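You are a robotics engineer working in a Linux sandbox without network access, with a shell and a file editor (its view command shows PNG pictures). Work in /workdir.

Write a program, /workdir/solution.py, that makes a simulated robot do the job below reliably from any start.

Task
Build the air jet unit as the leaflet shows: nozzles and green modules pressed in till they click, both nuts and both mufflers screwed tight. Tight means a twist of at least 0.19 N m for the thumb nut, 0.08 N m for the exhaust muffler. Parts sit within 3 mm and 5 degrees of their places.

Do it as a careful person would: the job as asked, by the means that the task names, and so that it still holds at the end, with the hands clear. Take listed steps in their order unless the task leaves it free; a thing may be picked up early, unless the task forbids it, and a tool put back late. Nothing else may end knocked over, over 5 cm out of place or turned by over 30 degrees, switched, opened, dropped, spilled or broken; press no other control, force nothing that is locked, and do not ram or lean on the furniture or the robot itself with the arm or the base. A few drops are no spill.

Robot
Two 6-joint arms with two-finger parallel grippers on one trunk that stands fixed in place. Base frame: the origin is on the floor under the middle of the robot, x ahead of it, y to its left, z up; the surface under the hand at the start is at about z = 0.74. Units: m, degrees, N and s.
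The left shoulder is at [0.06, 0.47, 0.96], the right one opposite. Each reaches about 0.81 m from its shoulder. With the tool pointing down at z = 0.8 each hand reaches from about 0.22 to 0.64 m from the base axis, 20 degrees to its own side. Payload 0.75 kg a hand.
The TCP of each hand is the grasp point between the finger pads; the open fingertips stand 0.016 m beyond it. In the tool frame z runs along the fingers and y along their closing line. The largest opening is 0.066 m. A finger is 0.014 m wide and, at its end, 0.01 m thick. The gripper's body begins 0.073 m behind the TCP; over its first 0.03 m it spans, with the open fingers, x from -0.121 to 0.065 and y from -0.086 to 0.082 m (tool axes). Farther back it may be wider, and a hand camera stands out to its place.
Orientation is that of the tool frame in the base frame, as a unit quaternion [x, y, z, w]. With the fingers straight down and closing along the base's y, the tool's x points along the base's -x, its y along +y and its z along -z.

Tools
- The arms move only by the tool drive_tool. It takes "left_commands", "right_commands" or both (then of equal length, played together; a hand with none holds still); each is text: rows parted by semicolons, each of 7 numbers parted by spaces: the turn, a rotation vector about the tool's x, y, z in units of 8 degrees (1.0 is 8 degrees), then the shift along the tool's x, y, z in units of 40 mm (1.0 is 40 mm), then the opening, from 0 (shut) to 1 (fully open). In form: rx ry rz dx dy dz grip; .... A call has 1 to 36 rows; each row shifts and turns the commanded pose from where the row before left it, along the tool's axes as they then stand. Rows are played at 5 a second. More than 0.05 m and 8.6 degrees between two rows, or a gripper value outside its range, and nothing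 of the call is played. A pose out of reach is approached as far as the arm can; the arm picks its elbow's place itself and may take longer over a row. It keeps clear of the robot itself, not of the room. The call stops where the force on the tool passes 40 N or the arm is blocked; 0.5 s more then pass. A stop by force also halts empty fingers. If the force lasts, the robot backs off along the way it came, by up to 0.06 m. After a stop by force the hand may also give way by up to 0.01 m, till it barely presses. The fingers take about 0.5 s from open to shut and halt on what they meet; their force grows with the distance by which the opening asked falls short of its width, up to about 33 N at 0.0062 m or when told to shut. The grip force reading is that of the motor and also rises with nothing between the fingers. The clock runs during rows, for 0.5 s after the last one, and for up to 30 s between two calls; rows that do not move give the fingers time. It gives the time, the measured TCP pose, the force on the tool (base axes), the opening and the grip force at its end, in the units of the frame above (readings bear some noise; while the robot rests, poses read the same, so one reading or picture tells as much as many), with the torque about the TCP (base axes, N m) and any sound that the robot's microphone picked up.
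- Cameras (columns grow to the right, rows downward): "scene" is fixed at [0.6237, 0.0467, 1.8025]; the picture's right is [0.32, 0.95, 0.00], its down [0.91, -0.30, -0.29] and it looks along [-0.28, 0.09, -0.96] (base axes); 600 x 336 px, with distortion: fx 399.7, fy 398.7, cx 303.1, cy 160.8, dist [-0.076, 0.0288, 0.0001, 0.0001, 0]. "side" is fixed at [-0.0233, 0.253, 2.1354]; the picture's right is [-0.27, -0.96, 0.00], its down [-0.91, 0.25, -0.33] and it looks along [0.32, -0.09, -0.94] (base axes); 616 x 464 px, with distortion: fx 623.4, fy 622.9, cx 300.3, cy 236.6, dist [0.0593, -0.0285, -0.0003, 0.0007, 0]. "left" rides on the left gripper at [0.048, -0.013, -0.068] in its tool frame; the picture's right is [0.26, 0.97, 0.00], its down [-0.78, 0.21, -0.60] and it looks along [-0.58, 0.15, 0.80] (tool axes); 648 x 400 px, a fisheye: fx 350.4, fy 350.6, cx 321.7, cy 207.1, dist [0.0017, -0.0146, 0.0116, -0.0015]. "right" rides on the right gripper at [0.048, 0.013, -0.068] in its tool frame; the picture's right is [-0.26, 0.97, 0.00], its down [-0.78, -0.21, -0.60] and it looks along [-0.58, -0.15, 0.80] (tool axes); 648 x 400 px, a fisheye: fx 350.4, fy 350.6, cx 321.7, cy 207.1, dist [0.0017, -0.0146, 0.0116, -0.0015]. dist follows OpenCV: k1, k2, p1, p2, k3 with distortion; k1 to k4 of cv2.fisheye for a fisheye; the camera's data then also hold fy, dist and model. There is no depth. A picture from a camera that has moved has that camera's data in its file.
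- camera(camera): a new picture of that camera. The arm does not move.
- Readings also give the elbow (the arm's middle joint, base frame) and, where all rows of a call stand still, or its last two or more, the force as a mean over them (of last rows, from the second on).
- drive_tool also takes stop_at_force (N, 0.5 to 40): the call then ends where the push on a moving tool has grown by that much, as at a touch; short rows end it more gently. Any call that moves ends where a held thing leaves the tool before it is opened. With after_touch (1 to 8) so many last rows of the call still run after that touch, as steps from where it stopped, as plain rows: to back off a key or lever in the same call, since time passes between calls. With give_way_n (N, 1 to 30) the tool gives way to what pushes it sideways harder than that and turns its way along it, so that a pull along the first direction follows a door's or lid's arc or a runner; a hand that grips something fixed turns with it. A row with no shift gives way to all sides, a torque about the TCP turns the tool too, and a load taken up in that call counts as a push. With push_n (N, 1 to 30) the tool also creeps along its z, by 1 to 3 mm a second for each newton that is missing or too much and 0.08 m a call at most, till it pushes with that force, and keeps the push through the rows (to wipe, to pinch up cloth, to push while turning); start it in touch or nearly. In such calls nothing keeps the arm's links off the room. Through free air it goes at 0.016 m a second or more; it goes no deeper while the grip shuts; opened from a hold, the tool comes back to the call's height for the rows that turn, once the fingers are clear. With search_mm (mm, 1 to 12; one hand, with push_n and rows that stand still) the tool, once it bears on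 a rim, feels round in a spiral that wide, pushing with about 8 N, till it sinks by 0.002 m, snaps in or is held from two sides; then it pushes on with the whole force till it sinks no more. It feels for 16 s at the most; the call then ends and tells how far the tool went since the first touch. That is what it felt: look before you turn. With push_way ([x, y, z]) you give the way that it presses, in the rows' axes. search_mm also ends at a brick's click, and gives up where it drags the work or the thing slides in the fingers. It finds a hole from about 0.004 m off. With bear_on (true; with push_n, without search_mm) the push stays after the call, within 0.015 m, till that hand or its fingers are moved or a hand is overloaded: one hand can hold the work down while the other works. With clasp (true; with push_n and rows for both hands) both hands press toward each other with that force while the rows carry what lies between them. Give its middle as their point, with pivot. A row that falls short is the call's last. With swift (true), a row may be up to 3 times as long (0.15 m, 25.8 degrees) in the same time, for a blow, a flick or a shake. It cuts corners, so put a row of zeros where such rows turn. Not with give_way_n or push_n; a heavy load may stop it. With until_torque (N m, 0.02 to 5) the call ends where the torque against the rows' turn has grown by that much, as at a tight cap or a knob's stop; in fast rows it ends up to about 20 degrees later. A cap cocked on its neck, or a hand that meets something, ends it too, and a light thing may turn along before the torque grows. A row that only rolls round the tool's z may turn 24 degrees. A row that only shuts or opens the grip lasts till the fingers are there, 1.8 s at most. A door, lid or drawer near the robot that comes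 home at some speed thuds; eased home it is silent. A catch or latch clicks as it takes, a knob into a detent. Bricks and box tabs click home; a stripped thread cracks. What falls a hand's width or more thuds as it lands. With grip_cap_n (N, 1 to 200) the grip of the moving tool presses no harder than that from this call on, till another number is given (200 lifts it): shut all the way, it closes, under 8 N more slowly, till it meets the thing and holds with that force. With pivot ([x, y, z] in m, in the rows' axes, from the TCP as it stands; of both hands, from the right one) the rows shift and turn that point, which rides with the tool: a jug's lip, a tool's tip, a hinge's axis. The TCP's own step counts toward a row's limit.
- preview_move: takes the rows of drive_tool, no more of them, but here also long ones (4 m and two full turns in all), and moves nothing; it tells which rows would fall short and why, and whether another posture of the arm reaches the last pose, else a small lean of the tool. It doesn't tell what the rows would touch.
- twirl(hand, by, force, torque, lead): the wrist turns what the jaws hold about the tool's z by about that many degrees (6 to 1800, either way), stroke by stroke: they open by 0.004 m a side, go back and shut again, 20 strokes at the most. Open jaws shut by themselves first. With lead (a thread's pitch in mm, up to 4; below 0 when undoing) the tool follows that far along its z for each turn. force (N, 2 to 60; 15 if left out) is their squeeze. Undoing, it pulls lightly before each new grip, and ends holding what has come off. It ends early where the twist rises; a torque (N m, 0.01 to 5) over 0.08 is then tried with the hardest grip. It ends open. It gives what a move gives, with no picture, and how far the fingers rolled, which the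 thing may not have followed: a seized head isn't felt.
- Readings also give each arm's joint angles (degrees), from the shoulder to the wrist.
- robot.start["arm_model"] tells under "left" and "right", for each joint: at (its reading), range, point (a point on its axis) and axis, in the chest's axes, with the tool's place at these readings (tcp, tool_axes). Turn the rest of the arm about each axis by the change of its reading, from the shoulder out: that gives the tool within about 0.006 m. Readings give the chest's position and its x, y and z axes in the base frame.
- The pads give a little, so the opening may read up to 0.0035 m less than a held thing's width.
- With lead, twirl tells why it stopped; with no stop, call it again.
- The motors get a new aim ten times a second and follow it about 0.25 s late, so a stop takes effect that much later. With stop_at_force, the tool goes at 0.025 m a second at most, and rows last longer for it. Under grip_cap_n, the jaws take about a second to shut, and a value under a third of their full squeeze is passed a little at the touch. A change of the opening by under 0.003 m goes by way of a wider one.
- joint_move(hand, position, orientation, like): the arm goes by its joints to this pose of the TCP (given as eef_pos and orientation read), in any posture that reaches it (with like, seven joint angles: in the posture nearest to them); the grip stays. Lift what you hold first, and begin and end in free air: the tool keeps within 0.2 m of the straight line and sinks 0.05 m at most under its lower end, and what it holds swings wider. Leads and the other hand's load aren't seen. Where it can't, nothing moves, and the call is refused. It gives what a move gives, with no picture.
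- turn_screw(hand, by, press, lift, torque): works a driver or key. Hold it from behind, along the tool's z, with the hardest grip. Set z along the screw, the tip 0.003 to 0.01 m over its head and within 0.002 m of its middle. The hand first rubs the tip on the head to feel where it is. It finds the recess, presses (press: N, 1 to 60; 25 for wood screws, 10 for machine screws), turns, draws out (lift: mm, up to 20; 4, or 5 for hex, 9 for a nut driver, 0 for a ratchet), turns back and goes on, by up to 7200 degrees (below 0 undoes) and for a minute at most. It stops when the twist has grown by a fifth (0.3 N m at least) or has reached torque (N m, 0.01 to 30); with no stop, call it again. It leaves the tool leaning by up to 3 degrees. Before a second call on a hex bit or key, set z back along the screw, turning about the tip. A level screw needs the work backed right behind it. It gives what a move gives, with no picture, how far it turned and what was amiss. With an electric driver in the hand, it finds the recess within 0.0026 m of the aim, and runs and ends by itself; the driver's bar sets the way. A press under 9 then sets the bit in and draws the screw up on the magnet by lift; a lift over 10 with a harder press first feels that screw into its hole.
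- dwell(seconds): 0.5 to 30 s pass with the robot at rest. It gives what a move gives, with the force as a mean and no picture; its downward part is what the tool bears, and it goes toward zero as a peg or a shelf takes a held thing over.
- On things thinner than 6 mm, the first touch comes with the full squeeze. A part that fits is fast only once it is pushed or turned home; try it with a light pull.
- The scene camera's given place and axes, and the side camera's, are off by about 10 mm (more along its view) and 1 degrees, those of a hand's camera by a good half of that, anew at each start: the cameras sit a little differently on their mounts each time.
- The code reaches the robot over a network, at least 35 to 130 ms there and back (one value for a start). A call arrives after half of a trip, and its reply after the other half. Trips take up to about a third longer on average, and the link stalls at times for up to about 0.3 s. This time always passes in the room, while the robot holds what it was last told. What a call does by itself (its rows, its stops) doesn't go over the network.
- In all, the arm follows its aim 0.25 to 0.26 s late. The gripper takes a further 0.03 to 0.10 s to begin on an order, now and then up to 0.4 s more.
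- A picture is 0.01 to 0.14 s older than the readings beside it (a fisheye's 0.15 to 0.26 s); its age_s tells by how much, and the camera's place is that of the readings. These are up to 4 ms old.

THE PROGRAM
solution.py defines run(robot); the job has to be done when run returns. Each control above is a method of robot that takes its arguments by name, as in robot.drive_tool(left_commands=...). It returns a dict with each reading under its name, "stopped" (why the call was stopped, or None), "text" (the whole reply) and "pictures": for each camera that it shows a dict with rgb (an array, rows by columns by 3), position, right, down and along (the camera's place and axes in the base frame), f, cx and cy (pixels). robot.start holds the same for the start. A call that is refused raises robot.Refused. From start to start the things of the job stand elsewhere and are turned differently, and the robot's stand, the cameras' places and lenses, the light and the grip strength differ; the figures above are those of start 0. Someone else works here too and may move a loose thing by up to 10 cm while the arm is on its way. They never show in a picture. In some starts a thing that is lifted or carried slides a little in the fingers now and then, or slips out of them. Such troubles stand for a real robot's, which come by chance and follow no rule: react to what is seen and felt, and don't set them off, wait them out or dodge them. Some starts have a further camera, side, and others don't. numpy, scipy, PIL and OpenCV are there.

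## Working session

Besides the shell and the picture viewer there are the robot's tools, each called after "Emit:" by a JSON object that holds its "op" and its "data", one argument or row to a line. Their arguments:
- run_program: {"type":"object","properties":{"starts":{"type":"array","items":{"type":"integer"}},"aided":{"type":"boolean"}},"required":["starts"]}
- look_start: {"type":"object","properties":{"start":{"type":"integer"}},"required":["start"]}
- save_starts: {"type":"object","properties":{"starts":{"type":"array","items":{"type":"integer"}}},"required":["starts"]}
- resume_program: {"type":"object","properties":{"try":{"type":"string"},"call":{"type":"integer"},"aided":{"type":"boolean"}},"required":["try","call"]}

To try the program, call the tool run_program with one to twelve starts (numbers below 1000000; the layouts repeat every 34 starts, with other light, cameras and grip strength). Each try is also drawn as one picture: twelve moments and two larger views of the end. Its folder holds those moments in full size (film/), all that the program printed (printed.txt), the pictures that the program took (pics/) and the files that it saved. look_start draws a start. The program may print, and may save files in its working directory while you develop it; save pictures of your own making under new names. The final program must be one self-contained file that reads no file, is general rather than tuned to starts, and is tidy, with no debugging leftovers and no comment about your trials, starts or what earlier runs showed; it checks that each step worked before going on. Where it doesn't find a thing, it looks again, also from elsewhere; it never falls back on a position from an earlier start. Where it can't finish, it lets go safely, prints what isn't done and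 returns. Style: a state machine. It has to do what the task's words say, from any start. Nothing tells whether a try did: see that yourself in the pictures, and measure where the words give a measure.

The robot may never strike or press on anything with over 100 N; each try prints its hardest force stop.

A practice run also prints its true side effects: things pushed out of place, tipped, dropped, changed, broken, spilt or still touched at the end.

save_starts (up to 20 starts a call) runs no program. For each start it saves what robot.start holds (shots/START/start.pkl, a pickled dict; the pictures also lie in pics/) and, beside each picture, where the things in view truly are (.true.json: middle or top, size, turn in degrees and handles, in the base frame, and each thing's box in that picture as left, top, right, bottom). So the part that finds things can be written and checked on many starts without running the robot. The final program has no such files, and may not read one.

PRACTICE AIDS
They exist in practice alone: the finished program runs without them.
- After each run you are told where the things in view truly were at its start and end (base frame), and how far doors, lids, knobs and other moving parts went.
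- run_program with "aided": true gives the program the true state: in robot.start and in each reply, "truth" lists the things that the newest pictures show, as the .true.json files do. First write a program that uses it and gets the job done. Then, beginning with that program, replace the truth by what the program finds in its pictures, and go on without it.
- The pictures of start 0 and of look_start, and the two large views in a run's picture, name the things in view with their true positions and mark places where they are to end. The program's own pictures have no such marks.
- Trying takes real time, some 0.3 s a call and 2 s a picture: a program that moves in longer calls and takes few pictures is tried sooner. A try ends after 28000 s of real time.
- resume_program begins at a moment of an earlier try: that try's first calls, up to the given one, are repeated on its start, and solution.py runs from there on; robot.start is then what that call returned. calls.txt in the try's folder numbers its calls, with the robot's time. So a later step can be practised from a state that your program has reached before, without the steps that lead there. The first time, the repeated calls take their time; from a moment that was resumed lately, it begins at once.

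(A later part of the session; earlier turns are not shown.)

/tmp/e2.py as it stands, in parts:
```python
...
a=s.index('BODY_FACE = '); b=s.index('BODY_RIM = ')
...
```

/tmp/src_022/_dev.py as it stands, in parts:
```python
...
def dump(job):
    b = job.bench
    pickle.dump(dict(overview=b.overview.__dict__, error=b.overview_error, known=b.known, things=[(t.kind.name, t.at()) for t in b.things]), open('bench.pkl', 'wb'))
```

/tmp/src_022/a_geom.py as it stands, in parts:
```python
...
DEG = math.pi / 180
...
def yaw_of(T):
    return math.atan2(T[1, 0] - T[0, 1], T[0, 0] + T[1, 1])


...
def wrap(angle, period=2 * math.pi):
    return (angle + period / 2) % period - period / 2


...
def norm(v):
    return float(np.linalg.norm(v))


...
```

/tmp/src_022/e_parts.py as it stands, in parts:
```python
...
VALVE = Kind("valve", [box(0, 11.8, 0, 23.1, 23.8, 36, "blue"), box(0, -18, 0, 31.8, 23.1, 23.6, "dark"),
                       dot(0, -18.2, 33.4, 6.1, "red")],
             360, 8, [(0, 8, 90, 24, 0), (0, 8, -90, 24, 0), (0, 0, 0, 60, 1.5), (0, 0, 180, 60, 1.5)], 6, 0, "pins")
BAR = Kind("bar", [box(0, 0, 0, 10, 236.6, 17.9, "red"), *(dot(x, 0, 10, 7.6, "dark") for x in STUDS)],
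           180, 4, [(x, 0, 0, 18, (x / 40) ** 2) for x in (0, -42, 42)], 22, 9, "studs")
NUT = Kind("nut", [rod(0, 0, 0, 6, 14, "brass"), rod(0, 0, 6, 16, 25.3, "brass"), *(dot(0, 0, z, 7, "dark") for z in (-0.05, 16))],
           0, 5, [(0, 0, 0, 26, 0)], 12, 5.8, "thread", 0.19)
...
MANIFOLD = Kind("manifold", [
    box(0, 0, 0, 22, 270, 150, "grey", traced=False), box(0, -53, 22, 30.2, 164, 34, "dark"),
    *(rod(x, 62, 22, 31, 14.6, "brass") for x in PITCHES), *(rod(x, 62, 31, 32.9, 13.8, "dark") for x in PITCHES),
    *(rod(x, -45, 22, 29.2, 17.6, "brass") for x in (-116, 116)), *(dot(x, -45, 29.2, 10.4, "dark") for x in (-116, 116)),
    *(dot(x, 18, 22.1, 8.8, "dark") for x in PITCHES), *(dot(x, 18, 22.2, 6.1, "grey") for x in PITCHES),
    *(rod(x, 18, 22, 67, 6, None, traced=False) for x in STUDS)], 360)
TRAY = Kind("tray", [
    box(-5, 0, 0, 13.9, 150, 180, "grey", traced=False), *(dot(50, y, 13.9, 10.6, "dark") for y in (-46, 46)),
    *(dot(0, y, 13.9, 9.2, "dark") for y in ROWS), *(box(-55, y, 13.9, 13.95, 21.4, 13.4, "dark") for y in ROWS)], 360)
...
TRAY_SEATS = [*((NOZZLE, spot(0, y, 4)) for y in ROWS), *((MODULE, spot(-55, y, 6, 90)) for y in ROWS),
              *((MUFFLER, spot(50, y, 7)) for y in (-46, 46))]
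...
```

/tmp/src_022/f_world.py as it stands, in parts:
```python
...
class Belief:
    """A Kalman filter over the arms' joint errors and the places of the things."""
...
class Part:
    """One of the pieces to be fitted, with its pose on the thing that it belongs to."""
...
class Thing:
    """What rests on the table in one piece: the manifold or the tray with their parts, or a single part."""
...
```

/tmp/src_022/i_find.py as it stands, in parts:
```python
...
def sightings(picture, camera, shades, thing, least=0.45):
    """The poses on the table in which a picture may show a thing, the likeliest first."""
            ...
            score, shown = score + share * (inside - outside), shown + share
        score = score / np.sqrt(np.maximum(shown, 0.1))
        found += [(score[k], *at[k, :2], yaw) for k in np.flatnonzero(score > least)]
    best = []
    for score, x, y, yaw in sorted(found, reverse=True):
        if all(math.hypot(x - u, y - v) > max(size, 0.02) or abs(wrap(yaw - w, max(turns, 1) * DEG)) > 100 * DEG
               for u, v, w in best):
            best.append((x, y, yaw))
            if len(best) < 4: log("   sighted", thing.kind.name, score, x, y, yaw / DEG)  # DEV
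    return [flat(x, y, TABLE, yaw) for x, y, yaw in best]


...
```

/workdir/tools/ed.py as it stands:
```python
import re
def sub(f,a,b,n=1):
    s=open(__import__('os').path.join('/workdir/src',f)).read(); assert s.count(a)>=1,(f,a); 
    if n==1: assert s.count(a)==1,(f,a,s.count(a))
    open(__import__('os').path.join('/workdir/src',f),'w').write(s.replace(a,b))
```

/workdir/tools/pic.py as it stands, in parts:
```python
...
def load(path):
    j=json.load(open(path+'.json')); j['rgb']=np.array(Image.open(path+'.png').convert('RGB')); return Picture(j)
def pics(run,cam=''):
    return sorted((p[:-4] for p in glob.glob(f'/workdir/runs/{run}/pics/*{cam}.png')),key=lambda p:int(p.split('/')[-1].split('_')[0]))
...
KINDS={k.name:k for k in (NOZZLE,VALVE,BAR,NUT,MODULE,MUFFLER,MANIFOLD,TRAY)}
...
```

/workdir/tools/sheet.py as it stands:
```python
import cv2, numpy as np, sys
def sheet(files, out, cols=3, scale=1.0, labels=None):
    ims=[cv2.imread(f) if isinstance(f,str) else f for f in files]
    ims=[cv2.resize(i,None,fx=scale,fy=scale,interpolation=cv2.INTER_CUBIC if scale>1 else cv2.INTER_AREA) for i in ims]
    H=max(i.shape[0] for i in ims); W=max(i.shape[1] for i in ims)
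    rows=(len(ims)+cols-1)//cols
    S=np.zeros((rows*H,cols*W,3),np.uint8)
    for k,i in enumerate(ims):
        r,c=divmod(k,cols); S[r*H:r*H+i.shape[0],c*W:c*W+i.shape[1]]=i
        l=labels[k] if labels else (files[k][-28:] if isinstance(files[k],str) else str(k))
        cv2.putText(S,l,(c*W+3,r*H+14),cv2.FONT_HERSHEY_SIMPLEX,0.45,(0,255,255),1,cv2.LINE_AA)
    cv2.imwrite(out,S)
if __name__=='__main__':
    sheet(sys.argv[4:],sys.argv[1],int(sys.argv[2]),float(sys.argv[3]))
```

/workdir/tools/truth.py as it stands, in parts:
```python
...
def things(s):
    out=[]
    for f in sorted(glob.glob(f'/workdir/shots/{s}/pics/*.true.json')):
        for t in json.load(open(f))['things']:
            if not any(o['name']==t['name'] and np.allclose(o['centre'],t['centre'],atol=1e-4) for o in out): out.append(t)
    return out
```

```bash
cd /workdir; cat src/k_bench.py; cat src/e_parts.py; cat src/f_world.py
```

```text
from j_plan import *


# ------------------------------------------------- moving about and looking

TRANSIT = TABLE + 0.125
SWEEP = [np.array([x, y, TABLE]) for x in (0.36, 0.6) for y in (-0.25, 0.0, 0.25, 0.5)]
# Views that tell an arm's errors: the tool's height (m), roll and pitch (degrees), and the opening (mm).
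CALIBRATION = ((0.19, 0, 0, 66), (0.14, 60, 0, 46), (0.14, -60, 0, 26), (0.16, 0, -20, 10), (0.13, 120, 0, 66))


def raised(T, by):
    return shifted(T, UP * by * MM)


class Bench:
    """The things on the table, and the ways of moving among them and of finding them."""

    def __init__(self, robot):
        self.robot, self.belief = robot, Belief()
        self.arms = [Arm(robot, self.belief, name) for name in SIDES]
        for arm in self.arms:
            arm.relax()
        self.parked, self.things, self.avoided = set(), [], []
        self.known = np.zeros((0, 3))
        self.overview, self.overview_fresh, self.overview_error = None, False, np.eye(4)
        self.table = np.ones(BENCH_SHAPE, np.uint8)
        self.airspace = np.ones(BENCH_SHAPE)

    def bodies(self, but=None):
        """All that is known to stand on the table, but for one thing or one part."""
        return [body for thing in self.things if thing is not but for body in thing.bodies(but=but)]

    def room(self, but=None, more=()):
        return Room([*self.bodies(but), *self.avoided, *more], self.airspace)

    def nearest_arm(self, point):
        return min(self.arms, key=lambda arm: norm((point - arm.shoulder)[:2]))

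    def way(self, arm, target):
        """Poses that lead over everything on the table to a target, and keep the hand from what stands around it."""
        start, room = arm.tool(), Room([], self.airspace)
        if norm((target - start)[:2, 3]) < 0.012 and norm(spin_vector(inv(start) @ target)) < 6 * DEG:
            return [target]
        high = [within_reach(arm.shoulder, shifted(T, UP * max(TRANSIT - T[2, 3], 0))) for T in (start, target)]
        points = np.vstack([BODY_RIM, corners_of([Body(arm.load.kind.solids, arm.load.at)])]) if arm.load else BODY_RIM
        out = room.overhang(np.array([glide(arm.shoulder, *high, k / 12) for k in range(13)]), points)
        detour = []
        if out.max() > max(out[0], out[-1], -0.015) + 0.005:
            inward = [np.array([0.36, 0.2 * arm.side, T[2, 3]]) - T[:3, 3] for T in high]
            detour = [shifted(T, unit(way) * min(norm(way), 0.14)) for T, way in zip(high, inward)]
            log("   detour", out)  # DEV
        return [high[0], high[0], *detour, high[1], high[1], target]

    def park(self, arm):
        """Folds an arm away over the robot's own stand."""
        if arm not in self.parked:
            facing = about(2, -88 * DEG * arm.side)
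            arm.move(*self.way(arm, pose(arm.shoulder + facing @ [0.25, 0, -0.04], facing @ TOOL_DOWN)))
            self.parked.add(arm)

    def travel(self, arm, target, roughly=False):
        """Brings a hand to rest at a pose, or roughly as near as it reaches; the other arm makes room first."""
        for other in self.arms:
            if other is not arm:
                self.park(other)
        self.parked.discard(arm)
        if not arm.go(*self.way(arm, target), rest=1):
            if arm.stopped or not roughly:
                raise Hindered("the %s hand was stopped on its way" % arm.name)
            arm.drive([STILL] * 2)

    def view(self, arm, point, height, roll=0, pitch=0):
        """Takes a picture of a point, from as near above it as the hand can safely get."""
        out, turn = point - arm.shoulder, about(2, roll * DEG) @ TOOL_DOWN @ about(1, pitch * DEG)
        shifts, poses, price = lattice((-0.3, 0.3), (-0.3, 0.3), 0, 0.02), [], []
        for lean in (0, 12, 24):
            ideal = pose(turn=about(1, -lean * DEG)) @ pose(turn[:, 0] * [0.035, 0.035, 0] + UP * height, turn)
            ideal[:3, 3] *= height / ideal[2, 3]
            poses += [shifted(flat(*point[:2], TABLE, math.atan2(out[1], out[0])) @ ideal, shift) for shift in shifts]
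            price += [(norm(shift) / 0.06) ** 2 + (lean / 20) ** 2 for shift in shifts]
        price = Room([], self.airspace).price(arm, np.array(poses), 66) + price
        self.travel(arm, poses[price.argmin()], roughly=True)
        return arm.shoot()

    def look_down(self):
        """Takes the overhead picture, with both arms out of its way."""
        for arm in self.arms:
            self.park(arm)
        self.arms[0].drive([STILL])
        self.overview, self.overview_fresh = Picture(self.robot.camera(camera="scene")["pictures"]["scene"]), True
        self.chart()

    def overview_camera(self):
        return self.overview_error @ self.overview.given

    def register_overview(self):
        """Corrects the overhead camera's pose by the things that the hands have placed."""
        pivot = pose(corners_of(self.bodies()).mean(0))
        fit = match(self.overview, self.overview.given, self.bodies(), (), pivot, spread_of((18, 18, 12), (0.5, 0.5, 1)))
        log("   overview", fit.score, fit.count, fit.step[:3] / MM, fit.step[3:] / DEG)  # DEV
        if good(fit, 0.4):
            self.overview_error = inv(pivot @ nudge(fit.step) @ inv(pivot))
        self.known = corners_of(self.bodies())
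        self.chart()

    def chart(self):
        self.table = bare_table(TopView(self.overview, self.overview_camera(), TABLE), self.known)
        self.airspace = airspace_over(self.table)

    def stands(self):
        """Places on the bare table where a part might be set down."""
        inner = cv2.erode(self.table, disc(0.016))[::10, ::10] > 0
        return [pose(point) for point in bench_points(TABLE)[::10, ::10][inner] if point[0] < 0.62]

    def taken(self, at):
        """Whether a known thing stands at that place."""
        point = at[:3, 3] + UP * 7 * MM
        return any(solid.distance(apply(inv(T), point[None]))[0] < 4 * MM for solids, T in self.bodies() for solid in solids)

    def on_table(self, at):
        outline = convex_patch(bench_points(TABLE)[self.table > 0])
        return cv2.pointPolygonTest(outline, ((at[:2, 3] - BENCH_LOW)[::-1] / CELL * 16).tolist(), True) * CELL / 16 > -0.03

    def confirm(self, thing, guess):
        """Looks closely at where a thing may be; if it is there or near, it is known from then on."""
        arm = self.nearest_arm(guess[:3, 3])
        if not arm.load:
            arm.set_opening(66)
        picture = self.view(arm, guess[:3, 3], 0.15 if thing.single else 0.2)
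        near = [at for at in sightings(picture, arm.camera(), arm.shades(), thing, 0.35) if norm((at - guess)[:3, 3]) < 0.16]
        fits = []
        for at in [at for at in [guess, *near] if not self.taken(at)][:5]:
            thing.put(at, 8, 6)
            fits.append((at, fit_thing(arm, picture, thing, self.bodies())[2]))
        for at, _ in sorted((pair for pair in fits if good(pair[1])), key=lambda pair: -merit(pair[1])):
            thing.put(at, 8, 6)
            if observe(arm, picture, thing, self.bodies()) and not self.taken(thing.at()):
                self.things.append(thing)
                self.known = np.vstack([self.known, corners_of(thing.bodies())])
                self.chart()
                log("found", thing.kind.name, thing.at()[:2, 3] / MM, yaw_of(thing.at()) / DEG)  # DEV
                return True
        return False

    def views(self):
        """Pictures to search in, each with its camera and what shades it: from overhead, then from the hands."""
        if self.overview_fresh:
            yield self.overview, self.overview_camera(), ()
        self.look_down()
        yield self.overview, self.overview_camera(), ()
        for point in SWEEP:
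            arm = self.nearest_arm(point)
            yield self.view(arm, point, 0.22), arm.camera(), arm.shades()

    def find(self, thing, last=None):
        """Searches for a thing, first around where it last was, till a hand's camera has seen it closely."""
        if thing in self.things:
            self.things.remove(thing)
        if last is not None and self.confirm(thing, last):
            thing.hard_to_see = thing.single and norm((thing.at() - last)[:3, 3]) < 4 * MM
            return True
        for view in self.views():
            guesses = [at for at in sightings(*view, thing) if self.on_table(at) and not self.taken(at)]
            if any(self.confirm(thing, guess) for guess in guesses[:3]):
                return True
        return False

    def grounds(self):
        return [Body(thing.solids, thing.at()) for thing in self.things]

    def adopt(self, kind, at):
        """Enters a part at that pose: with the thing that it rests on, or as a thing of its own."""
        middle = apply(at, middle_of(kind))
        for thing, ground in zip(self.things, self.grounds()):
            if ground_under(middle, [ground]) > TABLE + MM:
                thing.parts.append(Part(kind, inv(thing.at()) @ at))
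                return thing
        thing = Thing(self.belief, kind)
        thing.put(at, 1.5, 2)
        thing.parts[0].at = inv(thing.at()) @ at
        self.things.append(thing)
        return thing

    def forget(self, thing, part):
        thing.parts.remove(part)
        if thing.single:
            self.things.remove(thing)

    def leads(self, kind, view, near):
        """Unexplained patches of a part's paint in a view, the nearest to a point first."""
        picture, camera, shades = view
        known = [Body([solid for solid in solids if solid.paint != "grey"], at) for solids, at in self.bodies()]
        points = [point for point in blobs(picture, camera, [*shades, *known], kind) if self.on_table(pose(point))]
        return sorted(points, key=lambda point: norm((point - near)[:2]))[:6]

    def fallen_at(self, kind, views, points, guesses=()):
        """The pose in which two views show a part in line with one of some points, or None."""
        ways = [at for point in points for at in ways_to_lie(kind, views[0][1][:3, 3], point, self.grounds())]
        return fit_fallen(kind, [*guesses, *ways], [(picture, camera, [*shades, *self.bodies()]) for picture, camera, shades in views])

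    def examine(self, kind, point, guesses=()):
        """Looks from two sides for a fallen part about a point: whether it is there, and the views."""
        arm, views = self.nearest_arm(point), []
        arm.set_opening(66)
        for roll in (0, 70):
            picture = self.view(arm, point, 0.15, roll)
            for thing in self.things:
                if not thing.single and norm((thing.at()[:3, 3] - point)[:2]) < 0.16:
                    thing.loosen(1.5, 1)
                    observe(arm, picture, thing, self.bodies(but=thing))
            views.append((picture, arm.camera(), arm.shades()))
        points = [lead for lead in self.leads(kind, views[0], point) if norm((lead - point)[:2]) < 0.07]
        at = self.fallen_at(kind, views, points[:3], guesses)
        if at is not None:
            at = laid_down(kind, at, self.grounds())
            self.adopt(kind, at)
            log("found fallen", kind.name, at[:3, 3] / MM, lean_of(at) / DEG)  # DEV
        return at is not None, views

    def find_fallen(self, kind, last, origin):
        """Searches for a part that may lie anyhow: where it was last, at the place it came from, then all over."""
        tried = [last[:3, 3] * [1, 1, 0] + UP * TABLE]
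        found, views = self.examine(kind, tried[0], [origin])
        for view in () if found else itertools.chain(views, self.views()):
            for point in self.leads(kind, view, tried[0]):
                new = all(norm((point - other)[:2]) > 0.02 for other in tried)
                if new and (not view[0].fisheye or self.fallen_at(kind, [view, view], [point]) is not None):
                    tried.append(point)
                    if self.examine(kind, point)[0]:
                        return True
        return found

    def calibrate(self):
        """Works out each arm's joint errors and its camera's place, from pictures of the known things."""
        shots, count = [], len(CALIBRATION) + 1
        for arm in self.arms:
            near, far = sorted(self.things, key=lambda thing: norm((thing.at()[:3, 3] - arm.shoulder)[:2]))
            for thing, (height, roll, pitch, opening) in [*((near, view) for view in CALIBRATION), (far, CALIBRATION[0])]:
                arm.set_opening(opening)
                shots.append((arm, thing, self.view(arm, thing.at()[:3, 3], height, roll, pitch), arm.joints, arm.width))
            arm.mount, score = find_mount(nominal_mount(arm.side), [(shot[2], shot[4]) for shot in shots if shot[0] is arm])
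            log("mount", arm.name, score, step_of(inv(nominal_mount(arm.side)) @ arm.mount) / np.repeat([MM, DEG], 3))  # DEV
        now, before = [(arm, arm.joints, arm.width) for arm in self.arms], self.belief.mean.copy()
        for first in (0, 1, 2, 4):
            self.belief.mean = before.copy()
            order = sorted(range(len(shots)), key=lambda k: (k // count, (k - first) % count))
            agreed = [self.reconcile([shots[k] for k in order]) for _ in range(2)][-1]
            if agreed:
                break
        for arm, arm.joints, arm.width in now:
            self.belief.fade(arm.wander, WANDER, 0)
            self.belief.fade(arm.errors, JOINT_ERROR, float(agreed))
        return agreed

    def reconcile(self, shots):
        """Learns the joint errors and the things' places anew from some pictures; False if these disagree."""
        for arm in self.arms:
            self.belief.doubt(arm.errors, JOINT_ERROR)
        for thing in self.things:
            thing.put(thing.at(), 20, 3)
        missed = 0
        for arm, thing, picture, arm.joints, arm.width in shots:
            self.belief.fade(arm.wander, WANDER, 0)
            missed += not observe(arm, picture, thing, self.bodies(but=thing))
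        log("offsets", *[arm.offsets() / DEG for arm in self.arms], *[t.at()[:2, 3] / MM for t in self.things], missed)  # DEV
        return missed <= 1

    def look(self, arm, thing):
        """A picture from where the hand is, to learn from a thing in it; None if that is no longer there."""
        picture = arm.shoot()
        for shift, turn, least in ((0.3, 0.1, 0.3 if thing.hard_to_see else 0.5), (6, 3, 0.55)):
            thing.loosen(shift, turn * (3 if thing.single else 1))
            if observe(arm, picture, thing, self.bodies(but=thing), least):
                return picture
        return None
from d_hand import *


# -------------------------------------------------------------- the parts

TABLE = 0.74
PITCHES, STUDS, ROWS = (-63, -21, 21, 63), (-105, 105), (-69, -23, 23, 69)

# A part's frame lies in the middle of its foot; lengths are in millimetres, angles in degrees.
#   turns: after this turn it looks the same (0 if it is round)
#   tips:  how high on it the fingertips reach
#   holds: where it can be gripped: x, y, the tool's turn, the width there, a price
#   rim:   how far above its seat it first meets the manifold
#   entry: how far above its seat it comes to rest when it is lowered into the mouth
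#   twist: the torque that counts as tight (N m)
Kind = namedtuple("Kind", "name solids turns tips holds rim entry fastening twist", defaults=[None] * 6)

NOZZLE = Kind("nozzle", [rod(0, 0, 0, 10, 8, "orange"), rod(0, 0, 10, 26, 14, "orange"),
                         rod(0, 0, 26, 39, 14, "orange", top=6.2), dot(0, 0, 39, 3, "dark")],
              0, 14, [(0, 0, 0, 14, 0)], 9, 5.8, "click")
VALVE = Kind("valve", [box(0, 11.8, 0, 23.1, 23.8, 36, "blue"), box(0, -18, 0, 31.8, 23.1, 23.6, "dark"),
                       dot(0, -18.2, 33.4, 6.1, "red")],
             360, 8, [(0, 8, 90, 24, 0), (0, 8, -90, 24, 0), (0, 0, 0, 60, 1.5), (0, 0, 180, 60, 1.5)], 6, 0, "pins")
BAR = Kind("bar", [box(0, 0, 0, 10, 236.6, 17.9, "red"), *(dot(x, 0, 10, 7.6, "dark") for x in STUDS)],
           180, 4, [(x, 0, 0, 18, (x / 40) ** 2) for x in (0, -42, 42)], 22, 9, "studs")
NUT = Kind("nut", [rod(0, 0, 0, 6, 14, "brass"), rod(0, 0, 6, 16, 25.3, "brass"), *(dot(0, 0, z, 7, "dark") for z in (-0.05, 16))],
           0, 5, [(0, 0, 0, 26, 0)], 12, 5.8, "thread", 0.19)
MODULE = Kind("module", [box(0, 0, 0, 8, 12, 20, "dark"), box(0, 0, 8, 35.3, 19.1, 27.2, "green"),
                         dot(0, 0, 36, 3.6, "brass")],
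              180, 17, [(0, 0, 90, 20, 0), (0, 0, 0, 28, 0)], 7.3, 6, "click")
MUFFLER = Kind("muffler", [rod(0, 0, 0, 7, 9.6, "dark"), rod(0, 0, 7, 11.6, 17.8, "dark"),
                           rod(0, 0, 11.6, 35, 17, "white"), rod(0, 0, 35, 37, 17, "white", top=14)],
               0, 17, [(0, 0, 0, 17, 0)], 7, 3, "thread", 0.08)

MANIFOLD = Kind("manifold", [
    box(0, 0, 0, 22, 270, 150, "grey", traced=False), box(0, -53, 22, 30.2, 164, 34, "dark"),
    *(rod(x, 62, 22, 31, 14.6, "brass") for x in PITCHES), *(rod(x, 62, 31, 32.9, 13.8, "dark") for x in PITCHES),
    *(rod(x, -45, 22, 29.2, 17.6, "brass") for x in (-116, 116)), *(dot(x, -45, 29.2, 10.4, "dark") for x in (-116, 116)),
    *(dot(x, 18, 22.1, 8.8, "dark") for x in PITCHES), *(dot(x, 18, 22.2, 6.1, "grey") for x in PITCHES),
    *(rod(x, 18, 22, 67, 6, None, traced=False) for x in STUDS)], 360)
TRAY = Kind("tray", [
    box(-5, 0, 0, 13.9, 150, 180, "grey", traced=False), *(dot(50, y, 13.9, 10.6, "dark") for y in (-46, 46)),
    *(dot(0, y, 13.9, 9.2, "dark") for y in ROWS), *(box(-55, y, 13.9, 13.95, 21.4, 13.4, "dark") for y in ROWS)], 360)


def spot(x, y, z, yaw=0):
    return flat(x * MM, y * MM, z * MM, yaw * DEG)


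# Where the parts stand in the tray, and where they are to end on the manifold, in the leaflet's order.
TRAY_SEATS = [*((NOZZLE, spot(0, y, 4)) for y in ROWS), *((MODULE, spot(-55, y, 6, 90)) for y in ROWS),
              *((MUFFLER, spot(50, y, 7)) for y in (-46, 46))]
UNIT_SEATS = [*((NOZZLE, spot(x, 62, 24)) for x in PITCHES), *((VALVE, spot(x, 6, 22)) for x in PITCHES),
              (BAR, spot(0, 18, 45.3)), *((NUT, spot(x, 18, 55.1)) for x in STUDS),
              *((MODULE, spot(x, -53, 22.9)) for x in PITCHES), *((MUFFLER, spot(x, -45, 22.3)) for x in (-116, 116))]
# Flat corners of the manifold where a small part can stand while it changes hands.
UNIT_LEDGES = [spot(x, y, 22) for x in (-118, -100, 100, 118) for y in (56, -15)]
from e_parts import *


# ------------------------------------------------------ what is known of the bench

class Setback(Exception):
    """A step did not go as planned."""


class Hindered(Setback):
    """A hand could not do its work in the pose that was planned for it."""


class Belief:
    """A Kalman filter over the arms' joint errors and the places of the things."""

    def __init__(self):
        self.mean, self.spread = np.zeros(0), np.zeros((0, 0))

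    def add(self, sigma):
        index = np.arange(len(sigma)) + len(self.mean)
        self.mean, self.spread = np.pad(self.mean, (0, len(sigma))), np.pad(self.spread, (0, len(sigma)))
        self.loosen(index, sigma)
        return index

    def loosen(self, index, sigma):
        self.spread[index, index] += np.square(sigma)

    def doubt(self, index, sigma, keep=0.0):
        """Forgets all but a share of the certainty about some states."""
        self.spread[index] *= keep
        self.spread[:, index] *= keep
        self.loosen(index, np.multiply(sigma, math.sqrt(1 - keep ** 2)))

    def fade(self, index, sigma, keep):
        self.mean[index] *= keep
        self.doubt(index, sigma, keep)

    def forecast(self, measure, index, noise):
        """For a step that is a function of the states at index: its covariance, and the filter's gain."""
        slope = np.zeros((6, len(self.mean)))
        for k in index:
            changed = self.mean.copy()
            changed[k] += 1e-5
            slope[:, k] = measure(changed) * 1e5
        spread = slope @ self.spread @ slope.T + noise
        return spread, self.spread @ slope.T @ np.linalg.inv(spread)

    def learn(self, spread, gain, fit):
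        self.mean = self.mean + gain @ fit.step
        self.spread = self.spread - gain @ (spread - fit.spread) @ gain.T
        self.spread = (self.spread + self.spread.T) / 2


class Part:
    """One of the pieces to be fitted, with its pose on the thing that it belongs to."""

    def __init__(self, kind, at=np.eye(4)):
        self.kind, self.at, self.seated = kind, at, False


class Thing:
    """What rests on the table in one piece: the manifold or the tray with their parts, or a single part."""

    def __init__(self, belief, kind, parts=None):
        self.belief, self.kind, self.index = belief, kind, belief.add(np.zeros(3))
        self.single, self.hard_to_see = parts is None, False
        self.solids, self.parts = ([], [Part(kind)]) if self.single else (kind.solids, parts)

    def put(self, at, shift, turn):
        """Takes it to be at that pose, give or take so many mm and degrees."""
        self.belief.mean[self.index] = at[0, 3], at[1, 3], yaw_of(at)
        self.belief.doubt(self.index, [shift * MM, shift * MM, turn * DEG])

    def loosen(self, shift, turn):
        self.belief.loosen(self.index, [shift * MM, shift * MM, turn * DEG])

    def at(self, mean=None):
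        x, y, yaw = (self.belief.mean if mean is None else mean)[self.index]
        return flat(x, y, TABLE, yaw)

    def bodies(self, at=None, but=None):
        at = self.at() if at is None else at
        return [Body(self.solids, at)] + [Body(part.kind.solids, at @ part.at) for part in self.parts if part is not but]


def corners_of(bodies):
    return np.vstack([apply(at, solid.corners) for solids, at in bodies for solid in solids])
```

```bash
cd /workdir; sed -n 290,316p src/l_job.py; cat src/h_sight.py; cat src/i_lost.py; cat tools/pic.py; cat tools/truth.py; ls runs; ls runs/024_start22 runs/024_start22/pics | head -60
```

```text
            grasp = self.grasp = grasp._replace(at=inv(arm.load.at))
        aside = self.task.action == "clear"
        price, place, final = self.route(self.task, tilt_of(grasp.at) > 49 * DEG, later=aside).drop(arm, grasp, aside)
        log("   drop", price, place[:3, 3] / MM, final)  # DEV
        if price == np.inf:
            raise Setback("there is no place for the " + arm.load.kind.name)
        self.place, self.planned = inv(self.unit.at()) @ place, place @ grasp.at
        return self.align if final else self.set_down

    # -- putting it down

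    def lower(self, floor):
        """Lowers the held part in short stages, till it bears on something or is down at that height."""
        arm, aim = self.arm, self.height()
        while self.height() > floor + 1:
            aim = min(aim - 1.5, max(aim - 4.5, floor - 1))
            arm.go(raised(arm.tool(), aim - self.height()), stride=0.0025, free=False)
            log("   lower", aim, self.height(), arm.force)  # DEV
            if self.height() - aim > (1.5 if arm.force[2] > 5 else 7):
                break

    def let_go(self):
        arm = self.arm
        arm.open_to(self.grasp.across + DROP_PLAY + 2)
        arm.move(raised(arm.tool(), 40), stride=0.012, rest=2)

    def set_down(self):
from g_arm import *


# ------------------------------------------------------------------ seeing

Load = namedtuple("Load", "kind at taken_at")
IN_HAND = spread_of((1.5, 0.4, 1.5), (1, 2, 1))
SLIDES = [np.r_[x * MM, 0, z * MM, 0, turn * DEG, 0] for x, z, turn in
          ((0, 0, 0), (0, 4, 0), (4, 0, 0), (-4, 0, 0), (0, -4, 0), (0, 8, 0), (0, 0, 4), (0, 0, -4), (0, 0, 10), (0, 0, -10))]


def good(fit, least=0.55):
    return fit.score >= least and fit.count >= 15 and np.trace(fit.spread[:2, :2]) < (3 * MM) ** 2


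def merit(fit):
    return fit.score ** 2 * math.sqrt(fit.count)


def fit_thing(arm, picture, thing, others):
    """Lays a thing on a hand camera's picture: the fit, and what the filter needs to learn from it."""
    camera, at = arm.camera(), thing.at()
    pivot = pose(at[:3, 3] + UP * 0.02)

    def measure(mean):
        return step_of(inv(pivot) @ camera @ inv(arm.camera(mean)) @ thing.at(mean) @ inv(at) @ pivot)

    spread, gain = arm.belief.forecast(measure, [*arm.errors, *arm.wander, *thing.index], spread_of(0.2, 0.15))
    fit = match(picture, camera, thing.bodies(), [*arm.shades(), *others], pivot, spread)
    log("   obs", thing.kind.name, fit.score, fit.count, fit.step[:3] / MM, fit.step[3:] / DEG)  # DEV
    return spread, gain, fit


def observe(arm, picture, thing, others=(), least=0.55):
    """Learns from a picture of a thing; False if it doesn't show the thing there."""
    spread, gain, fit = fit_thing(arm, picture, thing, others)
    if good(fit, least):
        arm.belief.learn(spread, gain, fit)
    return good(fit, least)


def best_of(tries, kind):
    """The likeliest pose among pairs of fit and pose, or None. The first is favoured, and is enough if it fits well."""
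    first = next(tries)
    rivals = [] if good(first[0], 0.93 if kind is BAR else 0.7) else list(tries)
    fit, at = max([first, *rivals], key=lambda pair: merit(pair[0]) * (1 if pair is first else 0.85))
    return at if good(fit, 0.5) else None


def observe_part(arm, picture, kind, guesses, others, spread):
    """The pose in which a picture shows a part that should be near one of some poses, or None."""
    def attempt(at):
        pivot = at if upright(at) else pose(at[:3, 3])
        fit = match(picture, arm.camera(), [Body(kind.solids, at)], [*arm.shades(), *others], pivot, spread)
        log("   part", kind.name, fit.score, fit.count, fit.step[:3] / MM, fit.step[3:] / DEG)  # DEV
        return fit, pivot @ nudge(fit.step) @ inv(pivot) @ at

    return best_of(map(attempt, guesses), kind)


def observe_load(arm, picture, others):
    """Corrects the held part's place in the fingers, also where it has slid."""
    (kind, _, taken_at), tool = arm.load, arm.tool()

    def attempt(slide):
        start = nudge(slide) @ taken_at
        fit = match(picture, tool @ arm.mount, [Body(kind.solids, tool @ start)],
                    [Body(finger_shades(arm.width), tool), *others], tool, IN_HAND)
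        log("   load", kind.name, fit.score, fit.count, fit.step[:3] / MM, fit.step[3:] / DEG, "slid" if slide.any() else "")  # DEV
        return fit, nudge(fit.step) @ start

    at = best_of(map(attempt, SLIDES), kind)
    if at is not None:
        slid = step_of(at @ inv(taken_at))
        arm.load = Load(kind, at, at if norm(slid[:3]) > 3 * MM or norm(slid[3:]) > 4 * DEG else taken_at)
from i_find import *


# ---------------------------------------------------------- fallen parts

FALLEN = spread_of(4, 12)


def middle_of(kind):
    corners = np.vstack([solid.corners for solid in kind.solids])
    return (corners.min(0) + corners.max(0)) / 2


def resting(kind, turn):
    """The pose in which a part that is turned so lies on a level surface, with its middle over the origin."""
    lowest = corners_of([Body(kind.solids, pose(turn=turn))])[:, 2].min()
    return pose(-(turn @ middle_of(kind)) * [1, 1, 0] - UP * lowest, turn)


def lying_rests(kind):
    """The ways in which a part can lie on its side."""
    sides = [(0, 90), (1, 90), (0, -90), (1, -90)][:1 if kind is BAR else max(kind.turns // 90, 1)]
    return [resting(kind, about(axis, angle * DEG)) for axis, angle in sides]


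def level_rests(kind):
    return [np.eye(4), *lying_rests(kind)] + ([] if kind is BAR else [resting(kind, about(0, math.pi))])


def key_solid(kind):
    """The piece of a part by whose paint it is noticed."""
    return max((solid for solid in kind.solids if solid.paint != "white"), key=lambda solid: solid.radius)


def blobs(picture, camera, shades, kind):
    """Points, each in line with a patch of a part's paint that the shades don't account for."""
    view, key = TopView(picture, camera, TABLE + 0.02, shades), key_solid(kind)
    mask = (view.looks(key.paint) > 0.5) & (cv2.erode(view.seen.astype(np.uint8), disc(CELL)) > 0)
    _, _, stats, middles = cv2.connectedComponentsWithStats(cv2.morphologyEx(mask.astype(np.uint8), cv2.MORPH_OPEN, disc(CELL)))
    areas = stats[:, cv2.CC_STAT_AREA] * CELL ** 2
    return [np.r_[BENCH_LOW + middle[::-1] * CELL, TABLE + 0.02] for middle, area in zip(middles[1:], areas[1:])
            if 40 * MM ** 2 < area < 8 * key.radius ** 2]


def ground_under(point, bodies):
    eye = point + UP
    return max(eye[2] - first_hits(bodies, eye, -UP[None])[0][0], TABLE)


def ways_to_lie(kind, eye, point, grounds):
    """Poses in which a part would show its paint in line with a point."""
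    ground, poses = ground_under(point, grounds), []
    for rest in [*level_rests(kind), *(resting(kind, about(0, lean * DEG)) for lean in (45, 135))]:
        key = apply(rest, key_solid(kind).middle)
        at = eye + (point - eye) * (ground + key[2] - eye[2]) / (point[2] - eye[2])
        poses += [pose(at) @ spot(0, 0, 0, yaw) @ pose(-key) @ rest
                  for yaw in range(0, max(kind.turns, 1) if abs(rest[2, 2]) > 0.9 else 360, 30)]
    return poses


def fit_fallen(kind, guesses, views):
    """The pose near one of the guesses that two views bear out best, or None. A view is picture, camera, other bodies."""
    def refit(view, at, pivot, spread):
        fit = match(*view[:2], [Body(kind.solids, at)], view[2], pivot, spread)
        strain = fit.step @ np.linalg.solve(FALLEN, fit.step)
        return merit(fit) * math.exp(-strain / 40), fit, pivot @ nudge(fit.step) @ inv(pivot) @ at

    pivots = [pose(apply(at, key_solid(kind).middle)) for at in guesses]
    firsts = [(*refit(views[0], at, pivot, FALLEN), pivot) for at, pivot in zip(guesses, pivots)]
    best, found = 0, None
    for worth, first, at, pivot in sorted(firsts, key=lambda entry: -entry[0])[:10]:
        _, second, at = refit(views[1], at, pivot, first.spread + spread_of(0.8, 1))
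        _, third, at = refit(views[0], at, pivot, second.spread + spread_of(0.4, 0.5))
        log("   fallen", worth, first.score, first.count, second.score, second.count, third.score, at[:3, 3] / MM, lean_of(at) / DEG)  # DEV
        worth += merit(second) + merit(third)
        if worth > best and second.score + third.score > 1.35 and min(second.count, third.count) >= 12:
            best, found = worth, at
    return found


def laid_down(kind, at, grounds):
    """A fitted pose, set square on what is under it where it is nearly so."""
    if not kind.turns:
        at = at @ flat(yaw=math.atan2(-at[2, 0], at[2, 1]))
    axis = np.abs(at[2, :3]).argmax()
    if abs(at[2, axis]) < math.cos(11 * DEG):
        return at
    middle = apply(at, middle_of(kind))
    at = pose(middle, spin(np.cross(at[:3, axis] * np.sign(at[2, axis]), UP))) @ shifted(at, -middle)
    gap = corners_of([Body(kind.solids, at)])[:, 2].min() - ground_under(middle, grounds)
    return shifted(at, -UP * gap) if abs(gap) < 4.5 * MM else at
import sys,json,glob; sys.path[:0]=['/workdir/src','/workdir/tools']
from k_bench import *
from PIL import Image
from sheet import sheet
def load(path):
    j=json.load(open(path+'.json')); j['rgb']=np.array(Image.open(path+'.png').convert('RGB')); return Picture(j)
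def pics(run,cam=''):
    return sorted((p[:-4] for p in glob.glob(f'/workdir/runs/{run}/pics/*{cam}.png')),key=lambda p:int(p.split('/')[-1].split('_')[0]))
def flatview(p,known=np.zeros((0,3))):
    v=TopView(p,p.given,TABLE)
    t=bare_table(v,known)
    im=np.clip(v.rgb[...,::-1]*255*v.seen[...,None],0,255).astype(np.uint8).copy()
    c,_=cv2.findContours(t,cv2.RETR_LIST,cv2.CHAIN_APPROX_NONE); cv2.drawContours(im,c,-1,(0,255,255),1)
    return np.ascontiguousarray(im[::-1,::-1])
import re
KINDS={k.name:k for k in (NOZZLE,VALVE,BAR,NUT,MODULE,MUFFLER,MANIFOLD,TRAY)}
def nums(l): return np.array(re.findall(r'-?\d+\.?\d*(?:e-?\d+)?',l),float)
def shot_of(run,number):
    """picture, approximate true camera pose, tool, width, manifold pose for the run's hand picture of that number"""
    L=open(f'/workdir/runs/{run}/log.txt').read().split('\n')
    mounts={l.split()[1]:nominal_mount(SIDES[l.split()[1]])@nudge(nums(l)[1:]*np.repeat([MM,DEG],3)) for l in L if l.startswith('mount')}
    o=nums([l for l in L if l.startswith('offsets')][-1]); off=dict(left=o[:6]*DEG,right=o[6:12]*DEG)
    yaw=nums([l for l in L if l.startswith('found manifold')][0])[2]*DEG
    k=next(i for i,l in enumerate(L) if l.startswith('   pic %d '%number)); hand=L[k].split()[-1]
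    j=[l for l in L[:k] if re.match(r' +J \d+ '+hand[0],l)][-1]; v=nums(j)
    tool=forward(np.array([.06,.47*SIDES[hand],.96]),v[2:8]*DEG+off[hand])
    P=[p for p in pics(run) if p.endswith(('left','right')) and not p.split('/')[-1].startswith('000')]
    return load(P[number-1]),tool@mounts[hand],tool,v[-1]*MM,flat(o[12]*MM,o[13]*MM,TABLE,yaw),mounts[hand]
def unit_bodies(at,upto): return [Body(MANIFOLD.solids,at)]+[Body(k.solids,at@s) for k,s in UNIT_SEATS[:upto]]
import json,glob,numpy as np
def things(s):
    out=[]
    for f in sorted(glob.glob(f'/workdir/shots/{s}/pics/*.true.json')):
        for t in json.load(open(f))['things']:
            if not any(o['name']==t['name'] and np.allclose(o['centre'],t['centre'],atol=1e-4) for o in out): out.append(t)
    return out
003_start0
004_start0
005_start0
005_start13
005_start7
005_start9
006_start5
007_start2
008_start2
008_start22
008_start3
008_start31
009_start2
010_start2
011_start2
011_start31
012_start2
012_start31
013_start2
013_start31
014_start5
015_start1
015_start4
015_start6
015_start8
016_start5
017_start1
017_start10
017_start11
017_start14
017_start15
017_start4
017_start6
017_start8
018_start11
018_start14
018_start19
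018_start4
019_start2
019_start21
019_start33
019_start5
020_start12
020_start16
020_start17
020_start18
020_start20
020_start21
020_start23
020_start32
021_start24
021_start25
021_start26
021_start27
021_start28
021_start30
022_start29
022_start45
022_start46
022_start49
022_start50
022_start52
022_start54
022_start55
022_start57
022_start58
022_start61
022_start66
023_start46
024_start13
024_start16
024_start22
024_start6
runs/024_start22:
calls.txt
film
film.png
log.txt
o001_p.jpg
o002_p.jpg
o003_p.jpg
o004_p.jpg
o005_p.jpg
o006_p.jpg
o007_p.jpg
o008_p.jpg
o009_p.jpg
o010_p.jpg
o011_p.jpg
o012_p.jpg
o013_p.jpg
o014_p.jpg
o015_p.jpg
o016_p.jpg
o017_p.jpg
o018_p.jpg
o019_p.jpg
o020_p.jpg
o021_p.jpg
o022_p.jpg
o023_p.jpg
o024_p.jpg
o025_p.jpg
o026_p.jpg
o027_p.jpg
o028_p.jpg
o029_p.jpg
o030_p.jpg
o031_p.jpg
o032_p.jpg
o033_p.jpg
o034_p.jpg
o035_p.jpg
o036_p.jpg
o037_p.jpg
o038_p.jpg
o039_p.jpg
o040_p.jpg
o041_p.jpg
o042_p.jpg
o043_p.jpg
o044_p.jpg
o045_p.jpg
o046_p.jpg
o047_p.jpg
o048_p.jpg
o049_p.jpg
o050_p.jpg
o051_p.jpg
o052_p.jpg
o053_p.jpg
o054_p.jpg
o055_p.jpg
```

```bash
cd /workdir; cat > /tmp/ov.py <<'E'
import sys; sys.path[:0]=['/workdir/tools']
from pic import *
from truth import things
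import os
seen={}
for r in sorted(os.listdir('/workdir/runs')):
    s=int(r.split('start')[1])
    P=[p for p in pics(r,'scene') if not p.split('/')[-1].startswith('000')]
    if P and int(r[:3])>=14 and int(P[0].split('/')[-1].split('_')[0])<16: seen[s]=P[0]
print(len(seen),sorted(seen))
json.dump(seen,open('/tmp/ov.json','w'))
print(things(22)[:3])
ims=[cv2.imread(p+'.png') for s,p in sorted(seen.items())]
ims=[cv2.putText(cv2.resize(i,(330,200)),str(s),(5,20),0,0.7,(0,0,255),2) for i,s in zip(ims,sorted(seen))]
while len(ims)%6: ims.append(ims[0]*0)
cv2.imwrite('/tmp/ov.png',np.vstack([np.hstack(ims[k:k+6]) for k in range(0,len(ims),6)]))
E
python3 /tmp/ov.py
```

```text
29 [6, 12, 13, 16, 17, 18, 20, 21, 22, 23, 24, 25, 26, 27, 28, 29, 30, 32, 45, 46, 49, 50, 52, 54, 55, 57, 58, 61, 66]
[{'name': 'valve manifold', 'centre': [0.293, 0.192, 0.773], 'size': [0.27, 0.15, 0.067], 'yaw': -92.0, 'tilt': 0, 'foot_top_z': [0.74, 0.807], 'box': [-64, -188, 269, 91]}, {'name': 'solenoid valve', 'centre': [0.349, 0.431, 0.756], 'size': [0.024, 0.06, 0.033], 'yaw': 49.0, 'tilt': 0, 'foot_top_z': [0.74, 0.773], 'box': [324, -33, 406, 39]}, {'name': 'solenoid valve', 'centre': [0.469, 0.553, 0.756], 'size': [0.024, 0.06, 0.033], 'yaw': 163.0, 'tilt': 0, 'foot_top_z': [0.74, 0.773], 'box': [419, 119, 484, 175]}]
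```

View /tmp/ov.png

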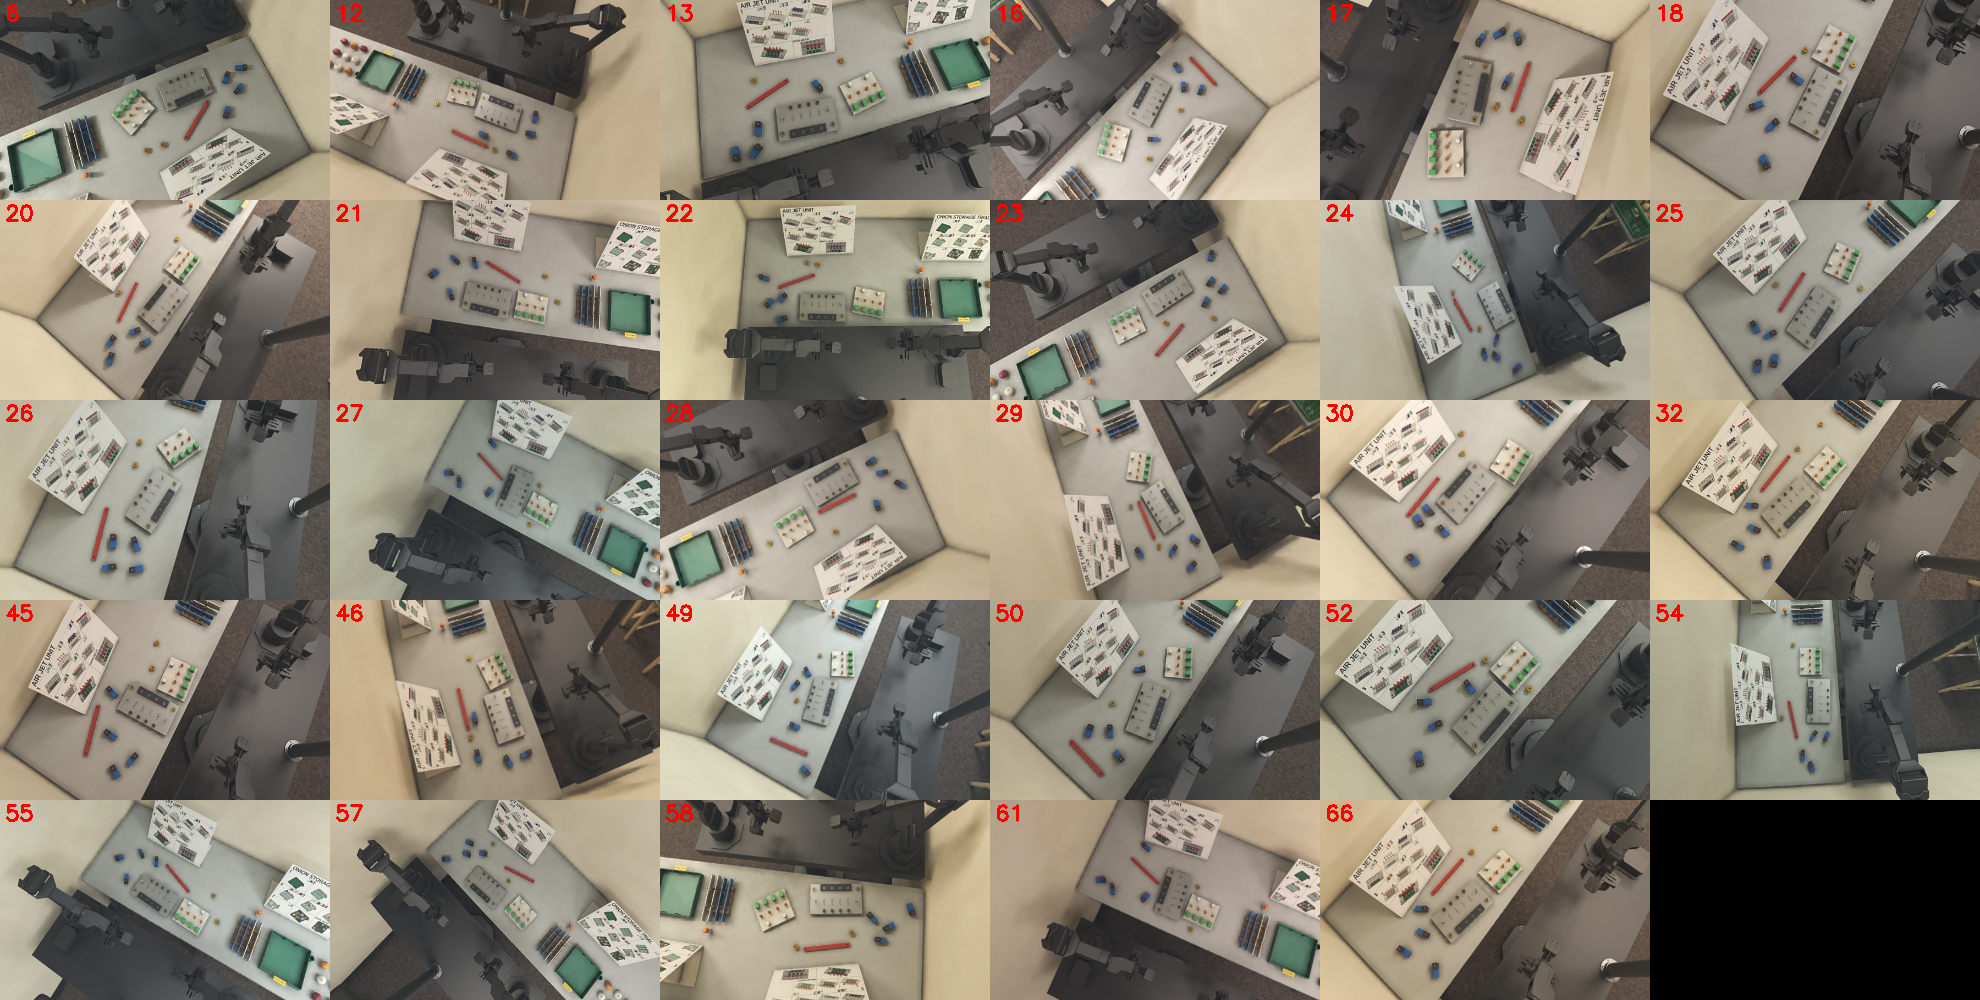

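```bash
cd /workdir; cat > tools/tfind.py <<'E'
"""Ranks of the true places among the sightings in saved overhead pictures."""
import sys,builtins; sys.path[:0]=['/workdir/tools']
SC=[]
builtins.log=lambda *a: SC.append(a) if a[0].strip()=='sighted' else None
from pic import *
from truth import things
NAMES={'valve manifold':MANIFOLD,'solenoid valve':VALVE}
ov=json.load(open('/tmp/ov.json'))
if 'start' in sys.argv: ov={p.split('/')[3]:p[:-4] for p in glob.glob('/workdir/shots/*/pics/*scene.png')}
def kind_of(n):
    for w,k in (('manifold',MANIFOLD),('valve',VALVE),('bar',BAR),('nut',NUT),('tray',TRAY)):
        if w in n: return k
want=[KINDS[a] for a in sys.argv[1:] if a in KINDS] or [MANIFOLD,TRAY]
for s,p in sorted(ov.items(),key=lambda e:int(e[0])):
    pic=load(p); T=things(int(s)%34); line='%3s'%s
    for kind in want:
        th=Thing(Belief(),kind,[] if kind is MANIFOLD else [Part(k,a) for k,a in TRAY_SEATS] if kind is TRAY else None)
        SC.clear(); c=sightings(pic,pic.given,(),th,0.2)
        true=[t for t in T if kind_of(t['name']) is kind and abs(t['centre'][1]-0.2)<0.6]
        line+=' | %s '%kind.name
        for k,(at,sc) in enumerate(zip(c,SC)):
            ok=any(norm(at[:2,3]-t['centre'][:2])<0.05 and (not kind.turns or kind in (TRAY,VALVE) or abs(wrap(yaw_of(at)/DEG-t['yaw'],kind.turns))<20) for t in true)
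            line+=('[%.2f] ' if ok else '%.2f ')%sc[2]
        line+='(%d)'%len(true)
    print(line)
E
sed -i 's/if len(best) < 4: log/if len(best) < 7: log/' src/i_find.py; python3 - <<'E'
import sys; sys.path[:0]=['/workdir/tools']
from truth import things
print(sorted({t['name'] for t in things(22)}))
E
time python3 tools/tfind.py
```

```text
['air nozzle', 'clamp bar', 'driver module', 'exhaust muffler', 'solenoid valve', 'thumb nut', 'valve manifold']
  6 | manifold (1) | tray (0)
 12 | manifold (1) | tray (0)
 13 | manifold (1) | tray (0)
 16 | manifold (1) | tray (0)
 17 | manifold (1) | tray (0)
 18 | manifold (1) | tray (0)
 20 | manifold (1) | tray (0)
 21 | manifold (1) | tray (0)
 22 | manifold (1) | tray (0)
 23 | manifold (1) | tray (0)
 24 | manifold (1) | tray (0)
 25 | manifold (1) | tray (0)
 26 | manifold (1) | tray (0)
 27 | manifold (1) | tray (0)
 28 | manifold (1) | tray (0)
 29 | manifold (1) | tray (0)
 30 | manifold (1) | tray (0)
 32 | manifold (1) | tray (0)
 45 | manifold (1) | tray (0)
 46 | manifold (1) | tray (0)
 49 | manifold (1) | tray (0)
 50 | manifold (1) | tray (0)
 52 | manifold (1) | tray (0)
 54 | manifold (1) | tray (0)
 55 | manifold (1) | tray (0)
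 57 | manifold (1) | tray (0)
 58 | manifold (1) | tray (0)
 61 | manifold (1) | tray (0)
 66 | manifold (1) | tray (0)
real	0m35.858s
user	0m40.101s
sys	0m1.508s
```

```bash
cd /workdir; head -12 src/a_geom.py; python3 - <<'E'
import sys; sys.path[:0]=['/workdir/tools']
from ed import sub
sub('tools/tfind.py',"builtins.log=lambda *a: SC.append(a) if a[0].strip()=='sighted' else None\nfrom pic import *\n","from pic import *\nimport i_find\ni_find.log=lambda *a: SC.append(a) if a[0].strip()=='sighted' else None\n")
sub('tools/tfind.py',"        line+=' | %s '%kind.name\n","        if kind is TRAY: true=[dict(centre=np.mean([t['centre'] for t in T if t['name']=='air nozzle'],0))]\n        line+=' | %s '%kind.name\n")
E
time python3 tools/tfind.py
```

```text
from _dev import *  # DEV
import itertools
import math
from collections import namedtuple

import cv2
import numpy as np
from scipy.spatial.transform import Rotation

MM = 1e-3
DEG = math.pi / 180
UP = np.array([0.0, 0.0, 1.0])
  6 | manifold (1) | tray (0)
 12 | manifold (1) | tray (0)
 13 | manifold (1) | tray (0)
 16 | manifold (1) | tray (0)
 17 | manifold (1) | tray (0)
 18 | manifold (1) | tray (0)
 20 | manifold (1) | tray (0)
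 21 | manifold (1) | tray (0)
 22 | manifold (1) | tray (0)
 23 | manifold (1) | tray (0)
 24 | manifold (1) | tray (0)
 25 | manifold (1) | tray (0)
 26 | manifold (1) | tray (0)
 27 | manifold (1) | tray (0)
 28 | manifold (1) | tray (0)
 29 | manifold (1) | tray (0)
 30 | manifold (1) | tray (0)
 32 | manifold (1) | tray (0)
 45 | manifold (1) | tray (0)
 46 | manifold (1) | tray (0)
 49 | manifold (1) | tray (0)
 50 | manifold (1) | tray (0)
 52 | manifold (1) | tray (0)
 54 | manifold (1) | tray (0)
 55 | manifold (1) | tray (0)
 57 | manifold (1) | tray (0)
 58 | manifold (1) | tray (0)
 61 | manifold (1) | tray (0)
 66 | manifold (1) | tray (0)Traceback (most recent call last):
  File "<stdin>", line 3, in <module>
  File "/workdir/tools/ed.py", line 3, in sub
    s=open(__import__('os').path.join('/workdir/src',f)).read(); assert s.count(a)>=1,(f,a);
      ~~~~^^^^^^^^^^^^^^^^^^^^^^^^^^^^^^^^^^^^^^^^^^^^^^
FileNotFoundError: [Errno 2] No such file or directory: '/workdir/src/tools/tfind.py'

real	0m31.269s
user	0m36.720s
sys	0m0.912s
```

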